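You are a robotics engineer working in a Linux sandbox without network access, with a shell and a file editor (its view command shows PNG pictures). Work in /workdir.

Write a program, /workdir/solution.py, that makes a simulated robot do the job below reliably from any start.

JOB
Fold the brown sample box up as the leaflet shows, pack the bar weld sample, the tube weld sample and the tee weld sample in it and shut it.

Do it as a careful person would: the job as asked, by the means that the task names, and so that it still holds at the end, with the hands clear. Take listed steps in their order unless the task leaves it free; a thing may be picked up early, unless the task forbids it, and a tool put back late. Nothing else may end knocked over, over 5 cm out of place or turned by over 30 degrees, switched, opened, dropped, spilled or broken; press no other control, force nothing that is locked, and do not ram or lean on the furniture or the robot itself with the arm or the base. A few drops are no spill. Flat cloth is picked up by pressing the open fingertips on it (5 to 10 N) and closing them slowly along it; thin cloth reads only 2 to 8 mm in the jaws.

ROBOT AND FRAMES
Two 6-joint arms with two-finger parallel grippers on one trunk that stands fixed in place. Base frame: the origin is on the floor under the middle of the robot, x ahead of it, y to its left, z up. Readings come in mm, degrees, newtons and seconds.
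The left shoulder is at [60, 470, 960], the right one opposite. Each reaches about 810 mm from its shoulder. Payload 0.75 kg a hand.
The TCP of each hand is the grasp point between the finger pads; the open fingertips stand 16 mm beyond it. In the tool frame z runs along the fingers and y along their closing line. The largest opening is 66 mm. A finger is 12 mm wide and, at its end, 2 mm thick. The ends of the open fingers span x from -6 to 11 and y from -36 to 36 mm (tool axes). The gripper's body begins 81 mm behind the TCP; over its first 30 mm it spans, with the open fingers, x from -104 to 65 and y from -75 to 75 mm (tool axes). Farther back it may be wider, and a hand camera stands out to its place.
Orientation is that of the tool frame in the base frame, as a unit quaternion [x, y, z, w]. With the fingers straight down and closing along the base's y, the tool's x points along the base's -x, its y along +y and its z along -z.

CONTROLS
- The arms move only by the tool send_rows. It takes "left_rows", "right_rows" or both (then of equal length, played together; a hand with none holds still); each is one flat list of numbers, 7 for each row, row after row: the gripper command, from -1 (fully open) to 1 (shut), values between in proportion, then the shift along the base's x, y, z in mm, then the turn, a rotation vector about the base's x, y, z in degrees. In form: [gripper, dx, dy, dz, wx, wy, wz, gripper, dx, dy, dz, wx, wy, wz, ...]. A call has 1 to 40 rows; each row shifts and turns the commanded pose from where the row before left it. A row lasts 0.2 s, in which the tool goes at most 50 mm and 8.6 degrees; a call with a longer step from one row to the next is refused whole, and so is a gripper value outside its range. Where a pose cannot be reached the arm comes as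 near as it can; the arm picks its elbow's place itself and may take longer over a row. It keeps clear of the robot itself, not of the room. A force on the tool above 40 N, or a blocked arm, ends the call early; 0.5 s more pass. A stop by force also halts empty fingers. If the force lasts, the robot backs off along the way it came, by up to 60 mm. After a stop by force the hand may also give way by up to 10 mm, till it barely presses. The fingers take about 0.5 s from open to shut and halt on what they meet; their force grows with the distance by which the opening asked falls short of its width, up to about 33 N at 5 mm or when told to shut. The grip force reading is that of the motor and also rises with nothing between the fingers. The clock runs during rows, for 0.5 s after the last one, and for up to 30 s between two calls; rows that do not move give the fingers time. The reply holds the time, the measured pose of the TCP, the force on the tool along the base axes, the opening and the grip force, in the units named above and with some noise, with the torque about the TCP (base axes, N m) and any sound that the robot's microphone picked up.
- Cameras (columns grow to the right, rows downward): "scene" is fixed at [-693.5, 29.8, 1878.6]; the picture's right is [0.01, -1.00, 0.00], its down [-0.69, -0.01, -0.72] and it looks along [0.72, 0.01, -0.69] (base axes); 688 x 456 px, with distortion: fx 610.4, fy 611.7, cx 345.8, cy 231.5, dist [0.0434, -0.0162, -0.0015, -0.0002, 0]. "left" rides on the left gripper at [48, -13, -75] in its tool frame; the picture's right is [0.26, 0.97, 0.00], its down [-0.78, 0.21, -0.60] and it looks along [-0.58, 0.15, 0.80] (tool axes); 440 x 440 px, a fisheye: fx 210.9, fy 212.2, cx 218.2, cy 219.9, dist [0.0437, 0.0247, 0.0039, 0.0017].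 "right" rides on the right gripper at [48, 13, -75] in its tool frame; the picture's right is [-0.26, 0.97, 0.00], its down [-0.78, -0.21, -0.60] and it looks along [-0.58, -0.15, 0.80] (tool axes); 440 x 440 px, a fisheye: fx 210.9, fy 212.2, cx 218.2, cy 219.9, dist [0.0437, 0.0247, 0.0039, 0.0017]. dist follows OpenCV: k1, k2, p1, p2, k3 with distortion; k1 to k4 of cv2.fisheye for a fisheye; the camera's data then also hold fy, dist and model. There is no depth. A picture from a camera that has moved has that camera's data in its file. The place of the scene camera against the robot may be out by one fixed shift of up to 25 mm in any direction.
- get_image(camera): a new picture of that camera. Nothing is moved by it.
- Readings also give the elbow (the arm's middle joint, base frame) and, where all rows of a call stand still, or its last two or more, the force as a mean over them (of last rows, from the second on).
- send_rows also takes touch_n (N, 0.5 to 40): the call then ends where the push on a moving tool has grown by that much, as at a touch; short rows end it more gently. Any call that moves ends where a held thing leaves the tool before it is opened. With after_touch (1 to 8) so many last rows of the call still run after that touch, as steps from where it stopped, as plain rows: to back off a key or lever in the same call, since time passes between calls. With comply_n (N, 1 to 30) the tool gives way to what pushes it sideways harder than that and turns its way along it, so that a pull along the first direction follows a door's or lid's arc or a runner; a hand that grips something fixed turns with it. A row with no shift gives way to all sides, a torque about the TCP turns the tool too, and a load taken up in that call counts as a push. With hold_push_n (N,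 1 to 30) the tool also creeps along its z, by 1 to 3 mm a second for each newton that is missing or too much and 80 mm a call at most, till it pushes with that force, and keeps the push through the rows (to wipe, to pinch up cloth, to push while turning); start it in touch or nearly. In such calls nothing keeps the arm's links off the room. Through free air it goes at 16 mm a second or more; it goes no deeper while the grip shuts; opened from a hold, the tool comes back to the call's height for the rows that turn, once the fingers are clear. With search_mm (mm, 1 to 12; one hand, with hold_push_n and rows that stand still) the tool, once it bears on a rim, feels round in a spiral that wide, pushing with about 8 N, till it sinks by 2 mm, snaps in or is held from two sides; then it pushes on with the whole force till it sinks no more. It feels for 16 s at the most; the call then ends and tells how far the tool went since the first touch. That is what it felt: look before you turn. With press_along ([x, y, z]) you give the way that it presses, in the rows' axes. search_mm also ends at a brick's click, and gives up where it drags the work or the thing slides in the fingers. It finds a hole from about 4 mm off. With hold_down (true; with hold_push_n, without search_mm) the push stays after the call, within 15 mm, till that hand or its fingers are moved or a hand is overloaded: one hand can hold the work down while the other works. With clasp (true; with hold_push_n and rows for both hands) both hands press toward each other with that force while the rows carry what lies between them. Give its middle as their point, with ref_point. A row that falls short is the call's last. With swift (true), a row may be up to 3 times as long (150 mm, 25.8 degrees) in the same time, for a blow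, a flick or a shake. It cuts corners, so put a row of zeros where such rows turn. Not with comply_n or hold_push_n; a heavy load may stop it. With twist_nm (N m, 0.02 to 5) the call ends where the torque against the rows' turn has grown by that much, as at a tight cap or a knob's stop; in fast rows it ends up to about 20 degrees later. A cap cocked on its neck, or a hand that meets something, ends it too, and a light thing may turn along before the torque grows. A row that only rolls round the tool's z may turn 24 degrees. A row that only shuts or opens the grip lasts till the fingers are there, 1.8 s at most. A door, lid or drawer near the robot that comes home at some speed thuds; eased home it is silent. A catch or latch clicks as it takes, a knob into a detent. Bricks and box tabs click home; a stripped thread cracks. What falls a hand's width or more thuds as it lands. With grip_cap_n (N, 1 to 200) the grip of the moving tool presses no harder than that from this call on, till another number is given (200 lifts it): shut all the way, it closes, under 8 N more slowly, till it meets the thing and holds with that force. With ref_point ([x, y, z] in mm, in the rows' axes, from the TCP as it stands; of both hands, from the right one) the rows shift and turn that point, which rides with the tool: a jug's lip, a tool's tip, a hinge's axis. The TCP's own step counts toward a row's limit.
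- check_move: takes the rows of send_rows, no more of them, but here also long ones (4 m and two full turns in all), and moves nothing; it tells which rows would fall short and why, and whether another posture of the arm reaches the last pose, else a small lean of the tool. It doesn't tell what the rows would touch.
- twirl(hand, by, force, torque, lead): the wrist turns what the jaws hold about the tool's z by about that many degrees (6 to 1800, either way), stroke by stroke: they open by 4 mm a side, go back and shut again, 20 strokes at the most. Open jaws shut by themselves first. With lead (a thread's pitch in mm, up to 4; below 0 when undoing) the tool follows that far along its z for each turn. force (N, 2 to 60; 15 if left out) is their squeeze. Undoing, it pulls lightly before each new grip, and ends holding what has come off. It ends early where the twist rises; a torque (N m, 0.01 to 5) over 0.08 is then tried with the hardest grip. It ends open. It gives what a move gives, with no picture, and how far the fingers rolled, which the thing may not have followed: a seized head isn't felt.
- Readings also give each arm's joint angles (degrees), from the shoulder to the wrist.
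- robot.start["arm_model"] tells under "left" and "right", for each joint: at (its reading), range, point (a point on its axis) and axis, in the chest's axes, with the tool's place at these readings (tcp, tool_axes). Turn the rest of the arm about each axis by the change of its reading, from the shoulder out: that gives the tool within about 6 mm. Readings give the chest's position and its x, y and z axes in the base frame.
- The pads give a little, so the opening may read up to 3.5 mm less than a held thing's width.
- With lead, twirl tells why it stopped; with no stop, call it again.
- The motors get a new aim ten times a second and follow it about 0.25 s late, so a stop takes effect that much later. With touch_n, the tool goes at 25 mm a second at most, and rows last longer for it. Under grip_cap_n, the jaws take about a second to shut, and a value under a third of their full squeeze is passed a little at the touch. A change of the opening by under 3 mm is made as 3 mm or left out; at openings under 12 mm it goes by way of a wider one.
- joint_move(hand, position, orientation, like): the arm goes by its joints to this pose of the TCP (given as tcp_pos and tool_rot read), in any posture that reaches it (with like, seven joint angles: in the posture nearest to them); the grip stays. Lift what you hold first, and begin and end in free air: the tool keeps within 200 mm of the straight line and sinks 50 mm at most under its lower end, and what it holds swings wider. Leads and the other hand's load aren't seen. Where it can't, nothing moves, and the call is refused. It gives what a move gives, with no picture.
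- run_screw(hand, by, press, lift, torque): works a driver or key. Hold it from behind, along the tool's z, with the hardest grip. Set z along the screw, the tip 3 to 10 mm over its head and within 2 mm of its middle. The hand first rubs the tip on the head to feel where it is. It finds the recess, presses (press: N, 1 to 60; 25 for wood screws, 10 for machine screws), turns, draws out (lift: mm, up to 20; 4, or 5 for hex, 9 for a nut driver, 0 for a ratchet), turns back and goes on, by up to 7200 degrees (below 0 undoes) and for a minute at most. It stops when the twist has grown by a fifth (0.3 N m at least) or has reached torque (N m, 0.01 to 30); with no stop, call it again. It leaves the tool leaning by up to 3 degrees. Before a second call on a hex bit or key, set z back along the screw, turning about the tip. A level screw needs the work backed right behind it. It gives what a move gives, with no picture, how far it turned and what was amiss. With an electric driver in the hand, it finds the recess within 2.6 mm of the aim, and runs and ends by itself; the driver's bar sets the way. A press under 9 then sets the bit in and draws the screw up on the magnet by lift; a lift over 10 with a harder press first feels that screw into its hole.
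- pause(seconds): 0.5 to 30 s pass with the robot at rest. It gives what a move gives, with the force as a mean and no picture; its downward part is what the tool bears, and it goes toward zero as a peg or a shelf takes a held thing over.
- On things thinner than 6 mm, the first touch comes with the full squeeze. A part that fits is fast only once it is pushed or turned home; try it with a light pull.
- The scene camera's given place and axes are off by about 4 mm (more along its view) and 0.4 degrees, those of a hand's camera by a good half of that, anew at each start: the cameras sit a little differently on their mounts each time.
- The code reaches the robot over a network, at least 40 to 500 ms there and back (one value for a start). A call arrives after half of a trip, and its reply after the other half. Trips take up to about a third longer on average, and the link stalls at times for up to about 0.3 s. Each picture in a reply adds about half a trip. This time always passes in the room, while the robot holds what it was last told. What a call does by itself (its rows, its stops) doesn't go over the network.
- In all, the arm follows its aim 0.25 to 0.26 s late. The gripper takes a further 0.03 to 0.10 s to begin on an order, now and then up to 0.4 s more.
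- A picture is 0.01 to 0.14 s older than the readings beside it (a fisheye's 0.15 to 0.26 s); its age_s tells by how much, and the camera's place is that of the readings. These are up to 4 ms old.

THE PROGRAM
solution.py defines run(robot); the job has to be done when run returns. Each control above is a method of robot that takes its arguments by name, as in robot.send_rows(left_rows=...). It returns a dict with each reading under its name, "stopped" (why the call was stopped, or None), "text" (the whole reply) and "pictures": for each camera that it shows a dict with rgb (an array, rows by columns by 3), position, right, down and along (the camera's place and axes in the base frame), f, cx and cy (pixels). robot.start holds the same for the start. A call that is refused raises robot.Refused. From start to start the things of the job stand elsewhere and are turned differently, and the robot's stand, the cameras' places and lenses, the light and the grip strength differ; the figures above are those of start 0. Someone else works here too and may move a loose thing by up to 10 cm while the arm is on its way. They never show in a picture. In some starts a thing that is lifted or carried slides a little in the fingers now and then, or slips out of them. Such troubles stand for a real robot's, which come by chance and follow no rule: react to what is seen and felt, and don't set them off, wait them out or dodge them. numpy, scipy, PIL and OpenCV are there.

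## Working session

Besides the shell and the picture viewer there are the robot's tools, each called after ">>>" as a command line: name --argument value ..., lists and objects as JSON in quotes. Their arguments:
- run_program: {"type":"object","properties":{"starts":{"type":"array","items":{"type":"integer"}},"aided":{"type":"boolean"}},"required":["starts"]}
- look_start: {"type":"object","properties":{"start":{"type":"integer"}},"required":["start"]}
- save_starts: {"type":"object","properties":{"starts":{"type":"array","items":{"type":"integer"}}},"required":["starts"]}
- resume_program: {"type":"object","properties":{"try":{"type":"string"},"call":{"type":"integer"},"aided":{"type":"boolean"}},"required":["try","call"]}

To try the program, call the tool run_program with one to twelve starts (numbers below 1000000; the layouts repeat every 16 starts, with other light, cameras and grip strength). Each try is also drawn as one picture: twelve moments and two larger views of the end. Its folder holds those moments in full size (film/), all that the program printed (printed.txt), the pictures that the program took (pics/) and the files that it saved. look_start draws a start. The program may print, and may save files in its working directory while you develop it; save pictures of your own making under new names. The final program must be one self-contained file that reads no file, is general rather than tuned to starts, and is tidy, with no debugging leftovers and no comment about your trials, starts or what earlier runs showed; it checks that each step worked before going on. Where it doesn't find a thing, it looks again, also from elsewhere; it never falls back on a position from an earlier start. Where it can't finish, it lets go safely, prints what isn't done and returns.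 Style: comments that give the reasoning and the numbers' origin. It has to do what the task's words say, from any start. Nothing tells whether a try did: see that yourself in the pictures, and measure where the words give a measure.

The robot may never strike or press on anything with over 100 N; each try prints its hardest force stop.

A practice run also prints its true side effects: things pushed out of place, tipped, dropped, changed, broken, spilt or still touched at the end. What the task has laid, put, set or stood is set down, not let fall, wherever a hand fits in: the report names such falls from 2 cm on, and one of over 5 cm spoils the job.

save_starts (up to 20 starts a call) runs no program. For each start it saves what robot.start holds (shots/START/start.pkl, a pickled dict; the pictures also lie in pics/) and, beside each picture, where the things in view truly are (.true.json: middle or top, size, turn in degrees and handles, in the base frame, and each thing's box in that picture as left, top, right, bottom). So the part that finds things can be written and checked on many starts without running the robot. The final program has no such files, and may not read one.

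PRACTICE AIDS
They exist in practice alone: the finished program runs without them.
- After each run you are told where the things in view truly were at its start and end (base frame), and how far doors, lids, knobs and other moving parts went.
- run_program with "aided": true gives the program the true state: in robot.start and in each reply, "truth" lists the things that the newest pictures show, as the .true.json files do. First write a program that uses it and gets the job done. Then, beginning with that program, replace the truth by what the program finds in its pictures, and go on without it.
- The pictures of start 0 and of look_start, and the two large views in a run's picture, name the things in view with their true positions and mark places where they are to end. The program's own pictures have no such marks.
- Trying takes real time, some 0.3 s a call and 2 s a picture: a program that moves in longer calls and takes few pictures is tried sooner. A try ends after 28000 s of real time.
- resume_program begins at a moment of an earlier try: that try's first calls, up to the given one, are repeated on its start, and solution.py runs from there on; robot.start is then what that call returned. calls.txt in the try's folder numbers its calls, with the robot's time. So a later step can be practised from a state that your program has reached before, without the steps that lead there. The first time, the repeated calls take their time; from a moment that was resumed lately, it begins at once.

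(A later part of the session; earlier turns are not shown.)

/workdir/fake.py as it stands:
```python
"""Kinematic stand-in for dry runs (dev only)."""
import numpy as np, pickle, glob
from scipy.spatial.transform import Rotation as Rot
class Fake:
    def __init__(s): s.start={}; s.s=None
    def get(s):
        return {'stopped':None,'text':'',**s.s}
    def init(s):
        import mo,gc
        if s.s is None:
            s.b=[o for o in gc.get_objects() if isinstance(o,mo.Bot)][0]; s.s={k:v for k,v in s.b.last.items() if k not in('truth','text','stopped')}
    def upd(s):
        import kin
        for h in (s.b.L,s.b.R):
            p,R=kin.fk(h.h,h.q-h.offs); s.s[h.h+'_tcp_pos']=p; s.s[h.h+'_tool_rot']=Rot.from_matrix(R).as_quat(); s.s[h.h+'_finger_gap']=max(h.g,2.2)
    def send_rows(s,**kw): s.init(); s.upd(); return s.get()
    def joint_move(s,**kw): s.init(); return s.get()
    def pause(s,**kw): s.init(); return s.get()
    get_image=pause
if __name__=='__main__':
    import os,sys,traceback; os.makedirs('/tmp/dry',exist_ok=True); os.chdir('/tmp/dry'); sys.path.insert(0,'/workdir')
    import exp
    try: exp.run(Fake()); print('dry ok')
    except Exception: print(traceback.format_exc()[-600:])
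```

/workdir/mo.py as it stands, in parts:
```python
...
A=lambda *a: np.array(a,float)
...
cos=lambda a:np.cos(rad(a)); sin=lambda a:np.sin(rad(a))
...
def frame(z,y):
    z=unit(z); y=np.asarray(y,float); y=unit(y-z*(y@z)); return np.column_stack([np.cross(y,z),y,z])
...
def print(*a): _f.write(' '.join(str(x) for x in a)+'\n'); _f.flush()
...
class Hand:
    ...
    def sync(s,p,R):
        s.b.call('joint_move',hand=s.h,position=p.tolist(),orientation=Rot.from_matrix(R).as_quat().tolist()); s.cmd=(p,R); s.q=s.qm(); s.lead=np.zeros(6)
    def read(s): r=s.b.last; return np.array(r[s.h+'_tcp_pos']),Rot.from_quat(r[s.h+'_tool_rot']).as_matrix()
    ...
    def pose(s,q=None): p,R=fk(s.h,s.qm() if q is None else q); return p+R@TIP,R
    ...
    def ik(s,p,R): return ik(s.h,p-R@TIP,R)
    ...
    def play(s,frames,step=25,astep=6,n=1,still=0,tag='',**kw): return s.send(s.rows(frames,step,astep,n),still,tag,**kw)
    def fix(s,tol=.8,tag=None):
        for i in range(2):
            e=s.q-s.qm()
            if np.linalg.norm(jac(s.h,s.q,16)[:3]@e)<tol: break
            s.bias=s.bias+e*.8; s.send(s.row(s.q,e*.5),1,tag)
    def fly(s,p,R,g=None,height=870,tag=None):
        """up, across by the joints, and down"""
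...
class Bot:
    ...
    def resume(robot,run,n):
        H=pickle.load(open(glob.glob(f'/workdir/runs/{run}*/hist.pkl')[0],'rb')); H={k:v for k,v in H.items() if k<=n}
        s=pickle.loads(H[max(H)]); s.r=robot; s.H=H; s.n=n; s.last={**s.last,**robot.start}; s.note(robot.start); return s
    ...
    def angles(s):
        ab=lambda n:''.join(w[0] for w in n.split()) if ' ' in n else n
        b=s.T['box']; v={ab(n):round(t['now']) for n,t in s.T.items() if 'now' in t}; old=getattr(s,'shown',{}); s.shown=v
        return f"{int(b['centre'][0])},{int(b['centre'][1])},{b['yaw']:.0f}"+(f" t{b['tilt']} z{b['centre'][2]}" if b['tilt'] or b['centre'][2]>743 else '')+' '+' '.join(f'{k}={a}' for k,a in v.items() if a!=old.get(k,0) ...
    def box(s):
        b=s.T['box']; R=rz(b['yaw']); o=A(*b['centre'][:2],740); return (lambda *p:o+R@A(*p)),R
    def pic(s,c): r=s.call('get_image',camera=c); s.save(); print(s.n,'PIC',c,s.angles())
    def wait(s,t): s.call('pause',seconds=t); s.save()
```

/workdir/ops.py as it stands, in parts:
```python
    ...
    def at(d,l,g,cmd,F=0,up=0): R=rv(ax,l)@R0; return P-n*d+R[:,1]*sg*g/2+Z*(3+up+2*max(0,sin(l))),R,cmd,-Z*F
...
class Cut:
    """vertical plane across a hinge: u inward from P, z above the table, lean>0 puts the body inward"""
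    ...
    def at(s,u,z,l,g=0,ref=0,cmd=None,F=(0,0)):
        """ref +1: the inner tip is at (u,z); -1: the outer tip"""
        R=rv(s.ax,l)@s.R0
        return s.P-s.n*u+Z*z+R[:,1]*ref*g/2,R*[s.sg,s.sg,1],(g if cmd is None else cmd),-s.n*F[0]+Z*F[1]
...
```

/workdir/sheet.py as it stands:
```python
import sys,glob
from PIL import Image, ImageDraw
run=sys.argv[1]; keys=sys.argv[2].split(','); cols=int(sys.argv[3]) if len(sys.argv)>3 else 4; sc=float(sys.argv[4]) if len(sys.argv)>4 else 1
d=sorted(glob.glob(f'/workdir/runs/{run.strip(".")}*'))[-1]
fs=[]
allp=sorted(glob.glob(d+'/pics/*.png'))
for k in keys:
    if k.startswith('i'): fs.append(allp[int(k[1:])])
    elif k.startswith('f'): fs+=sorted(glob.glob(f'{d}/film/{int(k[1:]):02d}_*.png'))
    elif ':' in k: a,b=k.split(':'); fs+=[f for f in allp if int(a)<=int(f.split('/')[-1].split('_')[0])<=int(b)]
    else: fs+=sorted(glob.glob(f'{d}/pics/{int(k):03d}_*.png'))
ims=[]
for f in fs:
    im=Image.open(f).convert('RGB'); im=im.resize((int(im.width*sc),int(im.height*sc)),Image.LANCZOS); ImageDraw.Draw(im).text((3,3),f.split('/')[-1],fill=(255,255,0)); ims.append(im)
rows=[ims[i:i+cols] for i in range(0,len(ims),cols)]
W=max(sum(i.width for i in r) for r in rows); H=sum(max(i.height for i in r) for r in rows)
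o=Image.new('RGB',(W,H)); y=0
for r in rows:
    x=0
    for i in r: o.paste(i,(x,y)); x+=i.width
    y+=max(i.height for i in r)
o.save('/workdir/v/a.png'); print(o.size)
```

>>> resume_program --try "026_start1" --call 282 --aided true

```text
start 1: the program ran to its end; ended at 531 s after 29 calls; force stops 1, the hardest at 40 N; side effects: wj box roll is still touched; wj box inner is still touched; wj box lid is still touched; picture: runs/027_start1/film.png
truly, at the start (base frame, mm): brown sample box middle [388.0, 59.0, 741.0], turned 1.0 degrees; bar weld sample middle [589.0, -182.0, 748.0], turned -49.0 degrees; brown sample box inside top [388.0, 60.0, 743.0], turned 1.0 degrees; tube weld sample middle [497.0, -300.0, 750.0], turned -108.0 degrees; tee weld sample middle [334.0, -276.0, 750.0], turned -48.0 degrees; brown sample box left side middle [272.0, 57.0, 741.0], turned to 0.0 degrees (shut 90.0, open 0.0); brown sample box left front ear middle [274.0, -51.0, 741.0], turned to -0.0 degrees (shut 90.0, open 0.0); brown sample box front wall middle [390.0, -47.0, 741.0], turned to -0.0 degrees (shut 90.0, open 0.0); brown sample box wall top middle [390.0, -75.0, 741.0], turned to -0.0 degrees (shut 90.0, open 0.0); brown sample box inner wall middle [390.0, -101.0, 741.0], turned to 0.0 degrees (shut 90.0, open 0.0); brown sample box left back ear middle [271.0, 162.0, 741.0], turned to 0.0 degrees (shut 90.0, open 0.0); brown sample box back wall middle [386.0, 164.0, 741.0], turned to -0.0 degrees (shut 90.0, open 0.0); brown sample box right side middle [504.0, 60.0, 741.0], turned to 0.0 degrees (shut 90.0, open 0.0); brown sample box right front ear middle [505.0, -47.0, 741.0], turned to -0.0 degrees (shut 90.0,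 open 0.0); brown sample box left lid wing middle [279.0, 266.0, 741.0], turned to 0.0 degrees (shut 90.0, open 0.0); brown sample box right back ear middle [502.0, 166.0, 741.0], turned to 0.0 degrees (shut 90.0, open 0.0)
truly, at the end (base frame, mm): brown sample box middle [351.0, 74.0, 741.0], turned 0.0 degrees; bar weld sample middle [589.0, -182.0, 748.0], turned -49.0 degrees; brown sample box inside top [351.0, 76.0, 743.0], turned 0.0 degrees; tube weld sample middle [497.0, -300.0, 750.0], turned -108.0 degrees; tee weld sample middle [334.0, -276.0, 750.0], turned -48.0 degrees; brown sample box wall top middle [352.0, -4.0, 793.0], turned to 6.6 degrees (shut 90.0, open 0.0); brown sample box inner wall middle [351.0, 21.0, 795.0], turned to 82.7 degrees (shut 90.0, open 0.0); brown sample box front wall middle [352.0, -6.0, 766.0], turned to 94.2 degrees (shut 90.0, open 0.0); brown sample box back wall middle [351.0, 180.0, 741.0], turned to -0.0 degrees (shut 90.0, open 0.0); brown sample box lid middle [350.0, 280.0, 741.0], turned to 0.0 degrees (shut 90.0, open 0.0); brown sample box left front ear middle [281.0, 9.0, 770.0], turned to 117.1 degrees (shut 90.0, open 0.0); brown sample box left back ear middle [281.0, 154.0, 770.0], turned to 84.7 degrees (shut 90.0, open 0.0); brown sample box right back ear middle [421.0, 155.0, 770.0], turned to 83.6 degrees (shut 90.0, open 0.0); brown sample box left lid wing middle [245.0, 283.0, 742.0], turned to 0.4 degrees (shut 90.0, open 0.0); brown sample box right lid wing middle [456.0, 284.0, 742.0], turned to 0.6 degrees (shut 90.0, open 0.0); brown sample box right side middle [447.0, 74.0, 765.0], turned to 78.9 degrees (shut 90.0, open 0.0)
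truly, parts that move: brown sample box left side turns from 90 (shut) to 0 (open) degrees: 0 at the start, 0 to 83.5 on the way, 80.8 at the end; brown sample box left front ear turns from 90 (shut) to 0 (open) degrees: -0 at the start, -0 to 122.3 on the way, 117.1 at the end; brown sample box front wall turns from 90 (shut) to 0 (open) degrees: -0 at the start, -0 to 95.3 on the way, 94.2 at the end; brown sample box wall top turns from 90 (shut) to 0 (open) degrees: -0 at the start, -0 to 14.3 on the way, 6.6 at the end; brown sample box inner wall turns from 90 (shut) to 0 (open) degrees: 0 at the start, 0 to 82.7 on the way, 82.7 at the end; brown sample box left back ear turns from 90 (shut) to 0 (open) degrees: 0 at the start, 0 to 84.7 on the way, 84.7 at the end; brown sample box back wall turns from 90 (shut) to 0 (open) degrees: -0 at the start, -0.1 to 1.9 on the way, -0 at the end; brown sample box right side turns from 90 (shut) to 0 (open) degrees: 0 at the start, 0 to 82.3 on the way, 78.9 at the end
```

```bash
cd /workdir && ./o; python3 sheet.py 027 i-3,i-1 3 1
```

```text
288 l carry err [1.0 2.5 0.8] 0d F [-3 9 8] gap 1.7 | 350,73,0 rfe=85
289 l leave err [-0.7 0.7 -3.0 ] 1d F [0 1 -6] gap 13.7 | 350,73,0 
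290 PIC left 350,73,0 
291 PIC scene 350,73,0 
295 l hold err [0.0 0.3 2.2] 0d F [-2 2 28] gap 0.0 | 350,73,0 
300 r push err [2.0 2.9 1.9] 1d F [-12 -27 4] gap 66.1 | 350,73,0 ls=81 lfe=122 fw=94 wt=3 iw=73 rs=81
301 r lean err [1.9 4.2 4.6] 1d F [9 6 -4] gap 66.1 | 350,73,0 t1 z744.0 lfe=110 bw=1 rs=80
302 r over err [1.8 4.8 5.9] 1d F [9 6 -4] gap 41.4 | 350,73,0 t2 z744.0 bw=2
303 r press err [3.8 6.9 15.8] 2d F [-10 -25 20] gap 33.9 | 351,74,0 lfe=113 fw=95 wt=13 iw=71 bw=0 rs=79
304 r down err [4.2 9.1 29.3] 2d F [0 -4 31] gap 24.4 | 351,74,0 lfe=117 wt=14 iw=72 rs=78
305 r in err [4.3 10.4 37.4] 3d F [0 -4 28] gap 17.1 | 351,74,0 lfe=118
306 r squeeze err [4.4 9.5 37.3] 3d F [-4 -4 24] gap 13.4 | 351,74,0 iw=73
307 PIC right 351,74,0 
STOP stopped in row 3 (right hand): the force on the tool passed its limit 
308 r push err [0.0 0.0 0.] 0d F [-4 -6 1] gap 14.0 | 351,74,0 lfe=117 fw=94 wt=7 iw=83 rs=79
309 PIC right 351,74,0 
held 351,74,0 
311 PIC scene 351,74,0 
(1128, 456)
```

View /workdir/v/a.png

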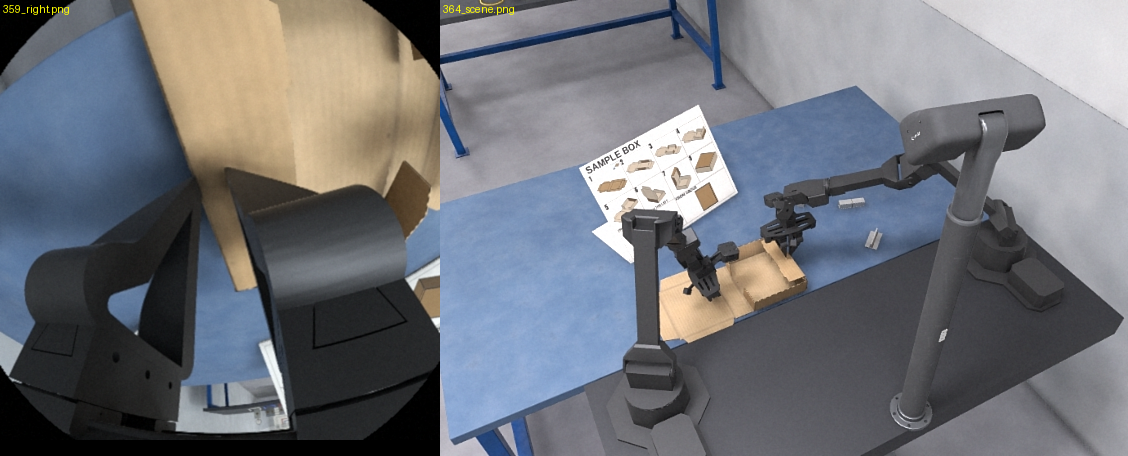

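```bash
cd /workdir && cat >> ops.py <<'E'
def roll2(b,h,x=0):
    B,R=b.box(); t=b.T['front wall']['now']; u0=-55*cos(t)-9; U=-5
    c=Cut(h,B(x,-81.5,0),-R@Y,[(u0,40,0),(20,60,-35),(8,15,0)]); at=lambda u,z,l,g,F=(0,0),cmd=None:c.at(u,z,l,g,-1,cmd,F)
    h.fly(*at(u0,100,0,66)[:3]); h.play([at(u0,34,0,66)],tag=None); h.fix()
    h.play([at(-18,40,0,66,(2,0)),at(U,42,0,66,(4,0))],6,tag='push')
    h.play([at(U,42,-38,66,(5,-2))],astep=5,tag='lean'); h.fix(1.5,'fix'); h.play([at(U,42,-38,44,(5,-2))],n=4,tag='over')
    h.play([at(U,42-6*s,-38*(1-s),44-8*s,(4,-2-3*s)) for s in np.linspace(0,1,9)[1:]],tag='press')
    h.play([at(U,36-10*s,0,36-12*s,(3,-5)) for s in np.linspace(0,1,6)[1:]],tag='down')
    h.play([at(U+2*s,26-8*s,0,24-12*s,(0,-3)) for s in np.linspace(0,1,6)[1:]],tag='in')
    h.play([at(-1.5,18,0,10,cmd=0)],n=5,tag='squeeze'); b.pic(h.h)
    h.play([at(-1.5,14,0,10,(0,-15),cmd=0)],n=5,tag='push'); b.pic(h.h); b.wait(3); print('held',b.angles())
E
cat > exp.py <<'E'
from ops import *
def run(robot):
    b=Bot.resume(robot,'027',295); L=b.L
    roll2(b,b.R); b.pic('scene')
E
python3 fake.py
```

```text
dry ok
```

>>> resume_program --try "027_start1" --call 295 --aided true

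```text
start 1: the program ran to its end; ended at 535 s after 17 calls; force stops 1, the hardest at 40 N; side effects: wj box front is still touched; wj box inner is still touched; wj box lid is still touched; picture: runs/028_start1/film.png
truly, at the start (base frame, mm): brown sample box middle [388.0, 59.0, 741.0], turned 1.0 degrees; bar weld sample middle [589.0, -182.0, 748.0], turned -49.0 degrees; brown sample box inside top [388.0, 60.0, 743.0], turned 1.0 degrees; tube weld sample middle [497.0, -300.0, 750.0], turned -108.0 degrees; tee weld sample middle [334.0, -276.0, 750.0], turned -48.0 degrees; brown sample box left side middle [272.0, 57.0, 741.0], turned to 0.0 degrees (shut 90.0, open 0.0); brown sample box left front ear middle [274.0, -51.0, 741.0], turned to -0.0 degrees (shut 90.0, open 0.0); brown sample box front wall middle [390.0, -47.0, 741.0], turned to -0.0 degrees (shut 90.0, open 0.0); brown sample box wall top middle [390.0, -75.0, 741.0], turned to -0.0 degrees (shut 90.0, open 0.0); brown sample box inner wall middle [390.0, -101.0, 741.0], turned to 0.0 degrees (shut 90.0, open 0.0); brown sample box left back ear middle [271.0, 162.0, 741.0], turned to 0.0 degrees (shut 90.0, open 0.0); brown sample box back wall middle [386.0, 164.0, 741.0], turned to -0.0 degrees (shut 90.0, open 0.0); brown sample box right side middle [504.0, 60.0, 741.0], turned to 0.0 degrees (shut 90.0, open 0.0); brown sample box right front ear middle [505.0, -47.0, 741.0], turned to -0.0 degrees (shut 90.0, open 0.0); brown sample box left lid wing middle [279.0, 266.0, 741.0], turned to 0.0 degrees (shut 90.0, open 0.0); brown sample box right back ear middle [502.0, 166.0, 741.0], turned to 0.0 degrees (shut 90.0, open 0.0)
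truly, at the end (base frame, mm): brown sample box middle [351.0, 73.0, 742.0], turned 0.0 degrees; bar weld sample middle [589.0, -182.0, 748.0], turned -49.0 degrees; brown sample box inside top [351.0, 75.0, 743.0], turned 0.0 degrees; tube weld sample middle [497.0, -300.0, 750.0], turned -108.0 degrees; tee weld sample middle [334.0, -276.0, 750.0], turned -48.0 degrees; brown sample box wall top middle [351.0, -5.0, 792.0], turned to 50.3 degrees (shut 90.0, open 0.0); brown sample box inner wall middle [351.0, 0.0, 770.0], turned to 123.7 degrees (shut 90.0, open 0.0); brown sample box front wall middle [351.0, -8.0, 766.0], turned to 90.6 degrees (shut 90.0, open 0.0); brown sample box back wall middle [350.0, 179.0, 741.0], turned to -0.0 degrees (shut 90.0, open 0.0); brown sample box lid middle [350.0, 280.0, 741.0], turned to 0.0 degrees (shut 90.0, open 0.0); brown sample box left back ear middle [285.0, 154.0, 767.0], turned to 84.7 degrees (shut 90.0, open 0.0); brown sample box right back ear middle [416.0, 155.0, 767.0], turned to 83.6 degrees (shut 90.0, open 0.0); brown sample box left lid wing middle [245.0, 282.0, 742.0], turned to 0.4 degrees (shut 90.0, open 0.0); brown sample box left side middle [258.0, 73.0, 766.0], turned to 87.5 degrees (shut 90.0, open 0.0); brown sample box right lid wing middle [456.0, 283.0, 742.0], turned to 0.6 degrees (shut 90.0, open 0.0); brown sample box right side middle [443.0, 74.0, 766.0], turned to 87.5 degrees (shut 90.0, open 0.0)
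truly, parts that move: brown sample box left side turns from 90 (shut) to 0 (open) degrees: 0 at the start, 0 to 87.5 on the way, 87.5 at the end; brown sample box left front ear turns from 90 (shut) to 0 (open) degrees: -0 at the start, -0 to 90.6 on the way, 89.9 at the end; brown sample box front wall turns from 90 (shut) to 0 (open) degrees: -0 at the start, -0 to 90.6 on the way, 90.6 at the end; brown sample box wall top turns from 90 (shut) to 0 (open) degrees: -0 at the start, -0 to 50.3 on the way, 50.3 at the end; brown sample box inner wall turns from 90 (shut) to 0 (open) degrees: 0 at the start, 0 to 126.6 on the way, 123.7 at the end; brown sample box left back ear turns from 90 (shut) to 0 (open) degrees: 0 at the start, 0 to 84.7 on the way, 84.7 at the end; brown sample box back wall turns from 90 (shut) to 0 (open) degrees: -0 at the start, -0.1 to 1.6 on the way, -0 at the end; brown sample box right side turns from 90 (shut) to 0 (open) degrees: 0 at the start, 0 to 87.5 on the way, 87.5 at the end
```

```bash
cd /workdir && ./o; python3 sheet.py 028 i-3,i-1 3 1
```

```text
300 r push err [1.6 3.4 1.0 ] 1d F [-10 -20 2] gap 66.1 | 350,73,0 lfe=90 fw=90 iw=73 rfe=90
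301 r lean err [-0.1 1.3 -1.5] 1d F [9 7 -5] gap 66.1 | 350,73,0 t1 z743.0 lfe=89 fw=86 bw=1 rfe=89
302 r fix err [0.0 1.0 0.6] 1d F [8 8 -5] gap 65.8 | 350,73,0 t1 z743.0 fw=85
303 r over err [0.0 1.6 1.7] 1d F [8 7 -5] gap 43.7 | 350,73,0 t2 z744.0 fw=86 iw=76 bw=2
304 r press err [-1.7 3.6 -0.8] 1d F [-7 -15 6] gap 36.1 | 350,73,0 lfe=91 fw=90 wt=9 iw=113 bw=0 rs=83 rfe=90
305 r down err [-1.9 4.6 9.0 ] 1d F [5 8 7] gap 26.3 | 350,73,0 ls=84 lfe=90 wt=13 iw=119
306 r in err [-1.6 5.7 17.0 ] 2d F [2 6 12] gap 20.2 | 350,73,0 ls=85 wt=20 iw=122
307 r squeeze err [-1.5 3.8 16.8] 1d F [-12 -18 14] gap 16.5 | 350,73,0 ls=86 wt=23 iw=126
308 PIC right 350,73,0 iw=127
STOP stopped in row 5 (right hand): the force on the tool passed its limit 
309 r push err [0.0 0.0 0.] 0d F [-2 -3 0] gap 13.4 | 350,73,0 ls=87 wt=33 iw=126
310 PIC right 350,73,0 wt=34
held 351,73,0 fw=91 wt=50 iw=124
312 PIC scene 351,73,0 ls=88 rs=88
(1128, 456)
```

```bash
cd /workdir && cat > exp.py <<'E'
from ops import *
def run(robot):
    b=Bot.resume(robot,'028',312); h=b.R; B,R=b.box()
    c=Cut(h,B(0,-81.5,0),-R@Y,[(8,15,0)]); c.sg=1 if (h.pose()[1]*1)[:,1]@(-R@Y)>0 else -1
    at=lambda z,g,F=0:c.at(3.5,z,0,g,0,g,(0,-F))
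    h.play([at(33,17)],n=3,tag='loose'); h.sync(*h.read()); h.bias*=0; h.lost=False
    h.play([at(14,17)],8,tag='low'); h.fix(1,'fix'); h.play([at(14,0)],n=5,tag='squeeze'); b.wait(5); print('held',h.gap,b.angles())
    h.play([at(12,0,10)],n=5,tag='push10'); h.play([at(10,0,20)],n=5,tag='push20'); b.wait(4); print('held',h.gap,b.angles()); b.pic('right')
    h.play([at(12,0,0)],n=3,tag='unload'); h.play([at(12,16)],n=4,tag='16');h.play([at(12,30)],n=4,tag='30'); h.play([at(12,60)],n=4,tag='60'); h.play([at(90,60)],tag='up'); b.pic('right')
E
python3 fake.py
```

```text
dry ok
```

>>> resume_program --try "028_start1" --call 312 --aided true

```text
start 1: the program ran to its end; ended at 564 s after 17 calls; force stops 1, the hardest at 40 N; side effects: wj box lid is still touched; picture: runs/029_start1/film.png
truly, at the start (base frame, mm): brown sample box middle [388.0, 59.0, 741.0], turned 1.0 degrees; bar weld sample middle [589.0, -182.0, 748.0], turned -49.0 degrees; brown sample box inside top [388.0, 60.0, 743.0], turned 1.0 degrees; tube weld sample middle [497.0, -300.0, 750.0], turned -108.0 degrees; tee weld sample middle [334.0, -276.0, 750.0], turned -48.0 degrees; brown sample box left side middle [272.0, 57.0, 741.0], turned to 0.0 degrees (shut 90.0, open 0.0); brown sample box left front ear middle [274.0, -51.0, 741.0], turned to -0.0 degrees (shut 90.0, open 0.0); brown sample box front wall middle [390.0, -47.0, 741.0], turned to -0.0 degrees (shut 90.0, open 0.0); brown sample box wall top middle [390.0, -75.0, 741.0], turned to -0.0 degrees (shut 90.0, open 0.0); brown sample box inner wall middle [390.0, -101.0, 741.0], turned to 0.0 degrees (shut 90.0, open 0.0); brown sample box left back ear middle [271.0, 162.0, 741.0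], turned to 0.0 degrees (shut 90.0, open 0.0); brown sample box back wall middle [386.0, 164.0, 741.0], turned to -0.0 degrees (shut 90.0, open 0.0); brown sample box right side middle [504.0, 60.0, 741.0], turned to 0.0 degrees (shut 90.0, open 0.0); brown sample box right front ear middle [505.0, -47.0, 741.0], turned to -0.0 degrees (shut 90.0, open 0.0); brown sample box left lid wing middle [279.0, 266.0, 741.0], turned to 0.0 degrees (shut 90.0, open 0.0); brown sample box right back ear middle [502.0, 166.0, 741.0], turned to 0.0 degrees (shut 90.0, open 0.0)
truly, at the end (base frame, mm): brown sample box middle [350.0, 70.0, 742.0], turned 0.0 degrees; bar weld sample middle [589.0, -182.0, 748.0], turned -49.0 degrees; brown sample box inside top [350.0, 72.0, 743.0], turned 0.0 degrees; tube weld sample middle [497.0, -300.0, 750.0], turned -108.0 degrees; tee weld sample middle [334.0, -276.0, 750.0], turned -48.0 degrees; brown sample box inner wall middle [349.0, -18.0, 790.0], turned to 87.4 degrees (shut 90.0, open 0.0); brown sample box back wall middle [351.0, 176.0, 742.0], turned to -0.0 degrees (shut 90.0, open 0.0); brown sample box lid middle [351.0, 276.0, 741.0], turned to 0.0 degrees (shut 90.0, open 0.0); brown sample box wall top middle [349.0, -41.0, 783.0], turned to 30.3 degrees (shut 90.0, open 0.0); brown sample box front wall middle [349.0, -26.0, 761.0], turned to 52.5 degrees (shut 90.0, open 0.0); brown sample box left front ear middle [286.0, -10.0, 767.0], turned to 85.2 degrees (shut 90.0, open 0.0); brown sample box right front ear middle [413.0, -11.0, 767.0], turned to 84.8 degrees (shut 90.0, open 0.0); brown sample box left back ear middle [285.0, 151.0, 767.0], turned to 84.7 degrees (shut 90.0, open 0.0); brown sample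 box right back ear middle [417.0, 151.0, 767.0], turned to 83.6 degrees (shut 90.0, open 0.0); brown sample box left lid wing middle [246.0, 280.0, 742.0], turned to 0.4 degrees (shut 90.0, open 0.0); brown sample box right lid wing middle [457.0, 278.0, 742.0], turned to 0.5 degrees (shut 90.0, open 0.0)
truly, parts that move: brown sample box left side turns from 90 (shut) to 0 (open) degrees: 0 at the start, 0 to 88 on the way, 87.1 at the end; brown sample box left front ear turns from 90 (shut) to 0 (open) degrees: -0 at the start, -0 to 90.6 on the way, 85.2 at the end; brown sample box front wall turns from 90 (shut) to 0 (open) degrees: -0 at the start, -0 to 90.6 on the way, 52.5 at the end; brown sample box wall top turns from 90 (shut) to 0 (open) degrees: -0 at the start, -0 to 60 on the way, 30.3 at the end; brown sample box inner wall turns from 90 (shut) to 0 (open) degrees: 0 at the start, 0 to 126.6 on the way, 87.4 at the end; brown sample box left back ear turns from 90 (shut) to 0 (open) degrees: 0 at the start, 0 to 84.7 on the way, 84.7 at the end; brown sample box back wall turns from 90 (shut) to 0 (open) degrees: -0 at the start, -0.2 to 1.6 on the way, -0 at the end; brown sample box right side turns from 90 (shut) to 0 (open) degrees: 0 at the start, 0 to 88 on the way, 86.6 at the end
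```

```bash
cd /workdir && ./o; python3 sheet.py 029 i-2,i-1 3 1
```

```text
313 r loose err [-1.2 2.3 0.3] 1d F [9 14 -4] gap 15.4 | 351,73,0 ls=88 fw=90 wt=35 iw=123 rs=87
315 r low err [1.1 2.9 6.6] 1d F [-6 -8 12] gap 16.5 | 351,73,0 wt=40 iw=125 rs=88
316 r fix err [0.9 2.4 -0.6] 1d F [0 -1 8] gap 15.7 | 351,73,0 wt=45 iw=124
317 r fix err [-1.3 -0.1 -3.3] 0d F [-4 -5 5] gap 15.4 | 350,71,0 wt=47 iw=123
318 r squeeze err [-1.5 -3.0 -4.7] 1d F [-4 -7 4] gap 8.1 | 350,71,0 fw=91 wt=58 iw=122
held 8.1 351,71,0 iw=121
320 r push10 err [-1.2 -3.0 -2.9] 1d F [-5 -8 18] gap 8.1 | 351,71,0 wt=59 iw=120
321 r push20 err [-1.0 -2.9 -1.0 ] 1d F [-5 -8 30] gap 8.1 | 351,71,0 fw=90
held 8.1 351,71,0 wt=60
323 PIC right 351,71,0 
324 r unload err [-1.4 -2.8 -2.9] 1d F [2 3 -3] gap 8.1 | 351,71,0 
325 r 16 err [-2.1 -0.9 -2.3] 1d F [7 12 -4] gap 16.2 | 350,70,0 wt=50
326 r 30 err [-2.2 -2.5 -2.1] 1d F [1 3 -3] gap 29.7 | 350,70,0 wt=44 iw=119 rlw=0
327 r 60 err [-2.1 -2.8 -1.8] 1d F [1 2 -3] gap 59.6 | 350,70,0 ls=87 fw=57 wt=30 iw=88 rs=87 rfe=86
328 r up err [-3.0 -3.6 -8.8] 1d F [0 2 -5] gap 59.6 | 350,70,0 fw=52 iw=87 rfe=85
329 PIC right 350,70,0 lfe=85
(880, 440)
```

View /workdir/v/a.png

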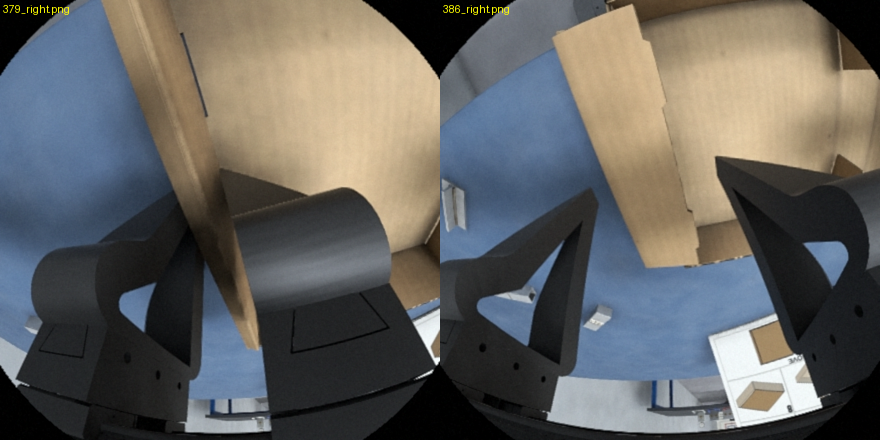

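```bash
cd /workdir
cat >> ops.py <<'E'
def roll2(b,h,x=0):
    B,R=b.box(); t=b.T['front wall']['now']; u0=-55*cos(t)-9; U=-6
    c=Cut(h,B(x,-81.5,0),-R@Y,[(u0,40,0),(20,60,-35),(8,15,0)]); at=lambda u,z,l,g,F=(0,0),cmd=None:c.at(u,z,l,g,-1,cmd,F)
    h.fly(*at(u0,100,0,66)[:3]); h.play([at(u0,34,0,66)],tag=None); h.fix()
    h.play([at(-18,40,0,66,(2,0)),at(U,42,0,66,(3,0))],6,tag='push')
    h.play([at(U,42,-38,66,(4,-2))],astep=5,tag=None); h.fix(1.5); h.play([at(U,42,-38,46,(4,-2))],n=4,tag='over')
    h.play([at(U,42-6*s,-38*(1-s),46-6*s,(3,-2-3*s)) for s in np.linspace(0,1,9)[1:]],tag='press')
    h.play([at(U,36-9*s,0,40-4*s,(0,-5-5*s)) for s in np.linspace(0,1,6)[1:]],tag='down')
    h.play([at(U+2*s,27-7*s,0,36-11*s,(0,-10)) for s in np.linspace(0,1,6)[1:]],tag='in')
    h.play([at(U+2+2*s,20-5*s,0,25-9*s,(0,-10)) for s in np.linspace(0,1,6)[1:]],tag='in2')
    h.play([at(-1.5,15,0,10,(0,-5),cmd=0)],n=5,tag='squeeze'); return c
E
cat > exp.py <<'E'
from ops import *
def run(robot):
    b=Bot.resume(robot,'027',295); L=b.L; h=b.R
    c=roll2(b,h,-62); b.wait(2); print(b.angles()); B,R=b.box(); print(h.pose()[1].T@(R@X))
    Rt=frame(R@A(-.4,0,-1),R@Y); Rt=Rt*([1,1,1] if Rt[:,0]@(R@X)<0 else [-1,-1,1]); p=B(66,-75,56)
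    if not robot.start: print(deg(L.ik(p,Rt)))
    L.fly(p+Z*12,Rt,0); L.fix()
    for F in (0,10,18,24): L.play([(p,Rt,0,-Z*F)],n=3,still=4,tag=f'F{F}')
    b.pic('right'); b.pic('scene')
    h.play([(None,None,9)],n=3,still=4,tag='9'); h.play([(None,None,12)],n=3,still=4,tag='12');  h.play([(None,None,15)],n=3,still=4,tag='15'); b.pic('right')
E
python3 fake.py; tail -3 /tmp/dry/out.txt
```

```text
AttributeError: 'NoneType' object has no attribute 'degrees'

The above exception was the direct cause of the following exception:

Traceback (most recent call last):
  File "/workdir/fake.py", line 23, in <module>
    try: exp.run(Fake()); print('dry ok')
         ~~~~~~~^^^^^^^^
  File "/workdir/exp.py", line 6, in run
    if not robot.start: print(deg(L.ik(p,Rt)))
                              ~~~^^^^^^^^^^^^
TypeError: loop of ufunc does not support argument 0 of type NoneType which has no callable degrees method

305 r squeeze err [0. 0. 0.] 0d F [0 0 0] gap 2.2 | 350,73,0 
350,73,0 
[-1.  0. -0.]
```

>>> resume_program --try "027_start1" --call 295 --aided true

```text
start 1: the program ran to its end; ended at 533 s after 14 calls; force stops 0; side effects: wj box front is still touched; wj box inner is still touched; wj box lid is still touched; picture: runs/030_start1/film.png
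truly, at the start (base frame, mm): brown sample box middle [388.0, 59.0, 741.0], turned 1.0 degrees; bar weld sample middle [589.0, -182.0, 748.0], turned -49.0 degrees; brown sample box inside top [388.0, 60.0, 743.0], turned 1.0 degrees; tube weld sample middle [497.0, -300.0, 750.0], turned -108.0 degrees; tee weld sample middle [334.0, -276.0, 750.0], turned -48.0 degrees; brown sample box left side middle [272.0, 57.0, 741.0], turned to 0.0 degrees (shut 90.0, open 0.0); brown sample box left front ear middle [274.0, -51.0, 741.0], turned to -0.0 degrees (shut 90.0, open 0.0); brown sample box front wall middle [390.0, -47.0, 741.0], turned to -0.0 degrees (shut 90.0, open 0.0); brown sample box wall top middle [390.0, -75.0, 741.0], turned to -0.0 degrees (shut 90.0, open 0.0); brown sample box inner wall middle [390.0, -101.0, 741.0], turned to 0.0 degrees (shut 90.0, open 0.0); brown sample box left back ear middle [271.0, 162.0, 741.0], turned to 0.0 degrees (shut 90.0, open 0.0); brown sample box back wall middle [386.0, 164.0, 741.0], turned to -0.0 degrees (shut 90.0, open 0.0); brown sample box right side middle [504.0, 60.0, 741.0], turned to 0.0 degrees (shut 90.0, open 0.0); brown sample box right front ear middle [505.0, -47.0, 741.0], turned to -0.0 degrees (shut 90.0, open 0.0); brown sample box left lid wing middle [279.0, 266.0, 741.0], turned to 0.0 degrees (shut 90.0, open 0.0); brown sample box right back ear middle [502.0, 166.0, 741.0], turned to 0.0 degrees (shut 90.0, open 0.0)
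truly, at the end (base frame, mm): brown sample box middle [351.0, 72.0, 742.0], turned 0.0 degrees; bar weld sample middle [589.0, -182.0, 748.0], turned -49.0 degrees; brown sample box inside top [351.0, 74.0, 744.0], turned 0.0 degrees; tee weld sample middle [334.0, -276.0, 750.0], turned -48.0 degrees; brown sample box left front ear middle [288.0, -6.0, 767.0], turned to 90.0 degrees (shut 90.0, open 0.0); brown sample box back wall middle [350.0, 178.0, 742.0], turned to -0.7 degrees (shut 90.0, open 0.0); brown sample box lid middle [350.0, 278.0, 742.0], turned to 0.6 degrees (shut 90.0, open 0.0); brown sample box inner wall middle [351.0, -3.0, 770.0], turned to 121.4 degrees (shut 90.0, open 0.0); brown sample box front wall middle [351.0, -9.0, 766.0], turned to 90.6 degrees (shut 90.0, open 0.0); brown sample box wall top middle [351.0, -6.0, 792.0], turned to 57.9 degrees (shut 90.0, open 0.0); brown sample box left side middle [258.0, 72.0, 766.0], turned to 87.7 degrees (shut 90.0, open 0.0); brown sample box left back ear middle [285.0, 152.0, 767.0], turned to 84.7 degrees (shut 90.0, open 0.0); brown sample box right back ear middle [416.0, 153.0, 767.0], turned to 83.6 degrees (shut 90.0, open 0.0); brown sample box left lid wing middle [245.0, 281.0, 742.0], turned to 0.4 degrees (shut 90.0, open 0.0); brown sample box right lid wing middle [456.0, 282.0, 742.0], turned to 0.6 degrees (shut 90.0, open 0.0); brown sample box right front ear middle [414.0, -6.0, 767.0], turned to 90.0 degrees (shut 90.0, open 0.0)
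truly, parts that move: brown sample box left side turns from 90 (shut) to 0 (open) degrees: 0 at the start, 0 to 87.7 on the way, 87.7 at the end; brown sample box left front ear turns from 90 (shut) to 0 (open) degrees: -0 at the start, -0 to 90 on the way, 90 at the end; brown sample box front wall turns from 90 (shut) to 0 (open) degrees: -0 at the start, -0 to 90.6 on the way, 90.6 at the end; brown sample box wall top turns from 90 (shut) to 0 (open) degrees: -0 at the start, -0 to 57.9 on the way, 57.9 at the end; brown sample box inner wall turns from 90 (shut) to 0 (open) degrees: 0 at the start, 0 to 124.7 on the way, 121.4 at the end; brown sample box left back ear turns from 90 (shut) to 0 (open) degrees: 0 at the start, 0 to 84.7 on the way, 84.7 at the end; brown sample box back wall turns from 90 (shut) to 0 (open) degrees: -0 at the start, -0.7 to 1.4 on the way, -0.7 at the end; brown sample box right side turns from 90 (shut) to 0 (open) degrees: 0 at the start, 0 to 82.2 on the way, 82.2 at the end
```

```bash
cd /workdir && ./o; python3 sheet.py 030 i-3,i-2 3 1
```

```text
300 r push err [2.2 3.1 1.1] 1d F [-6 -16 4] gap 66.1 | 350,73,0 lfe=90 fw=89 iw=73
303 r over err [0.5 0.6 0.9] 1d F [5 7 -4] gap 45.9 | 350,73,0 t2 z744.0 lfe=88 fw=83 wt=3 iw=78 bw=1
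304 r press err [-1.7 2.8 -1.9] 1d F [-3 -11 4] gap 40.0 | 350,73,0 ls=84 lfe=89 fw=89 wt=7 iw=115 bw=0
305 r down err [-3.0 1.8 -3.5] 1d F [1 4 9] gap 37.5 | 350,73,0 ls=85 lfe=90 fw=90 wt=14 iw=122
STOP stopped in row 5 (right hand): the held thing left the tool; the comma
306 r in err [0.0 0.0 0.] 0d F [-3 -3 0] gap 25.2 | 350,73,0 ls=87 wt=29 iw=125
307 r in2 err [-3.7 -1.3 0.8] 1d F [4 11 0] gap 16.8 | 349,71,0 wt=41 iw=124
308 r squeeze err [-2.9 -2.2 0.6] 1d F [6 12 -6] gap 8.1 | 350,72,0 ls=88 fw=91 wt=56 iw=123
351,72,0 wt=58 iw=121 bw=-1 lid=1
[-1.0 0.0 -0.]
Traceback (most recent call last):
 File "solution.py", line 5, in run
 import exp; exp.run(robot)
 ~~~~~~~^^^^^^^
 File "/workdir/exp.py", line 7, in run
 L.fly(p+Z*12,Rt,0); L.fix()
 ~~~~~^^^^^^^^^^^^^
 File "/workdir/mo.py", line 73, in fly
 if not okq(q1): raise RuntimeError(f'unreachable fly {s.h} {p} {None if q1 is None else deg(q1)}')
 ^^^^^^^^^^^^^^^^^^^^^^^^^^^^^^^^^^^^^^^^^^^^^^^^^^^^^^^^^^^^^^^^^^^^^^^^^^^^^^^^^^
RuntimeError: unreachable fly left [417.0 -3.0 808.] None

Traceback (most recent call last):
  File "/workdir/sheet.py", line 8, in <module>
    if k.startswith('i'): fs.append(allp[int(k[1:])])
                                    ~~~~^^^^^^^^^^^^
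IndexError: list index out of range
```

```bash
cd /workdir; ls; wc -l *.py
```

```text
__pycache__
an1.py
an2.py
an3.py
an4.py
dev.py
exp.py
fake.py
kin.py
lib.py
maps.py
mo.py
o
ops.py
pics
runs
sheet.py
shots
solution.py
start0
v
   10 an1.py
   30 an2.py
   43 an3.py
   31 an4.py
   21 dev.py
   10 exp.py
   24 fake.py
   31 kin.py
   93 lib.py
   19 maps.py
  110 mo.py
  173 ops.py
   22 sheet.py
    6 solution.py
  623 total
```

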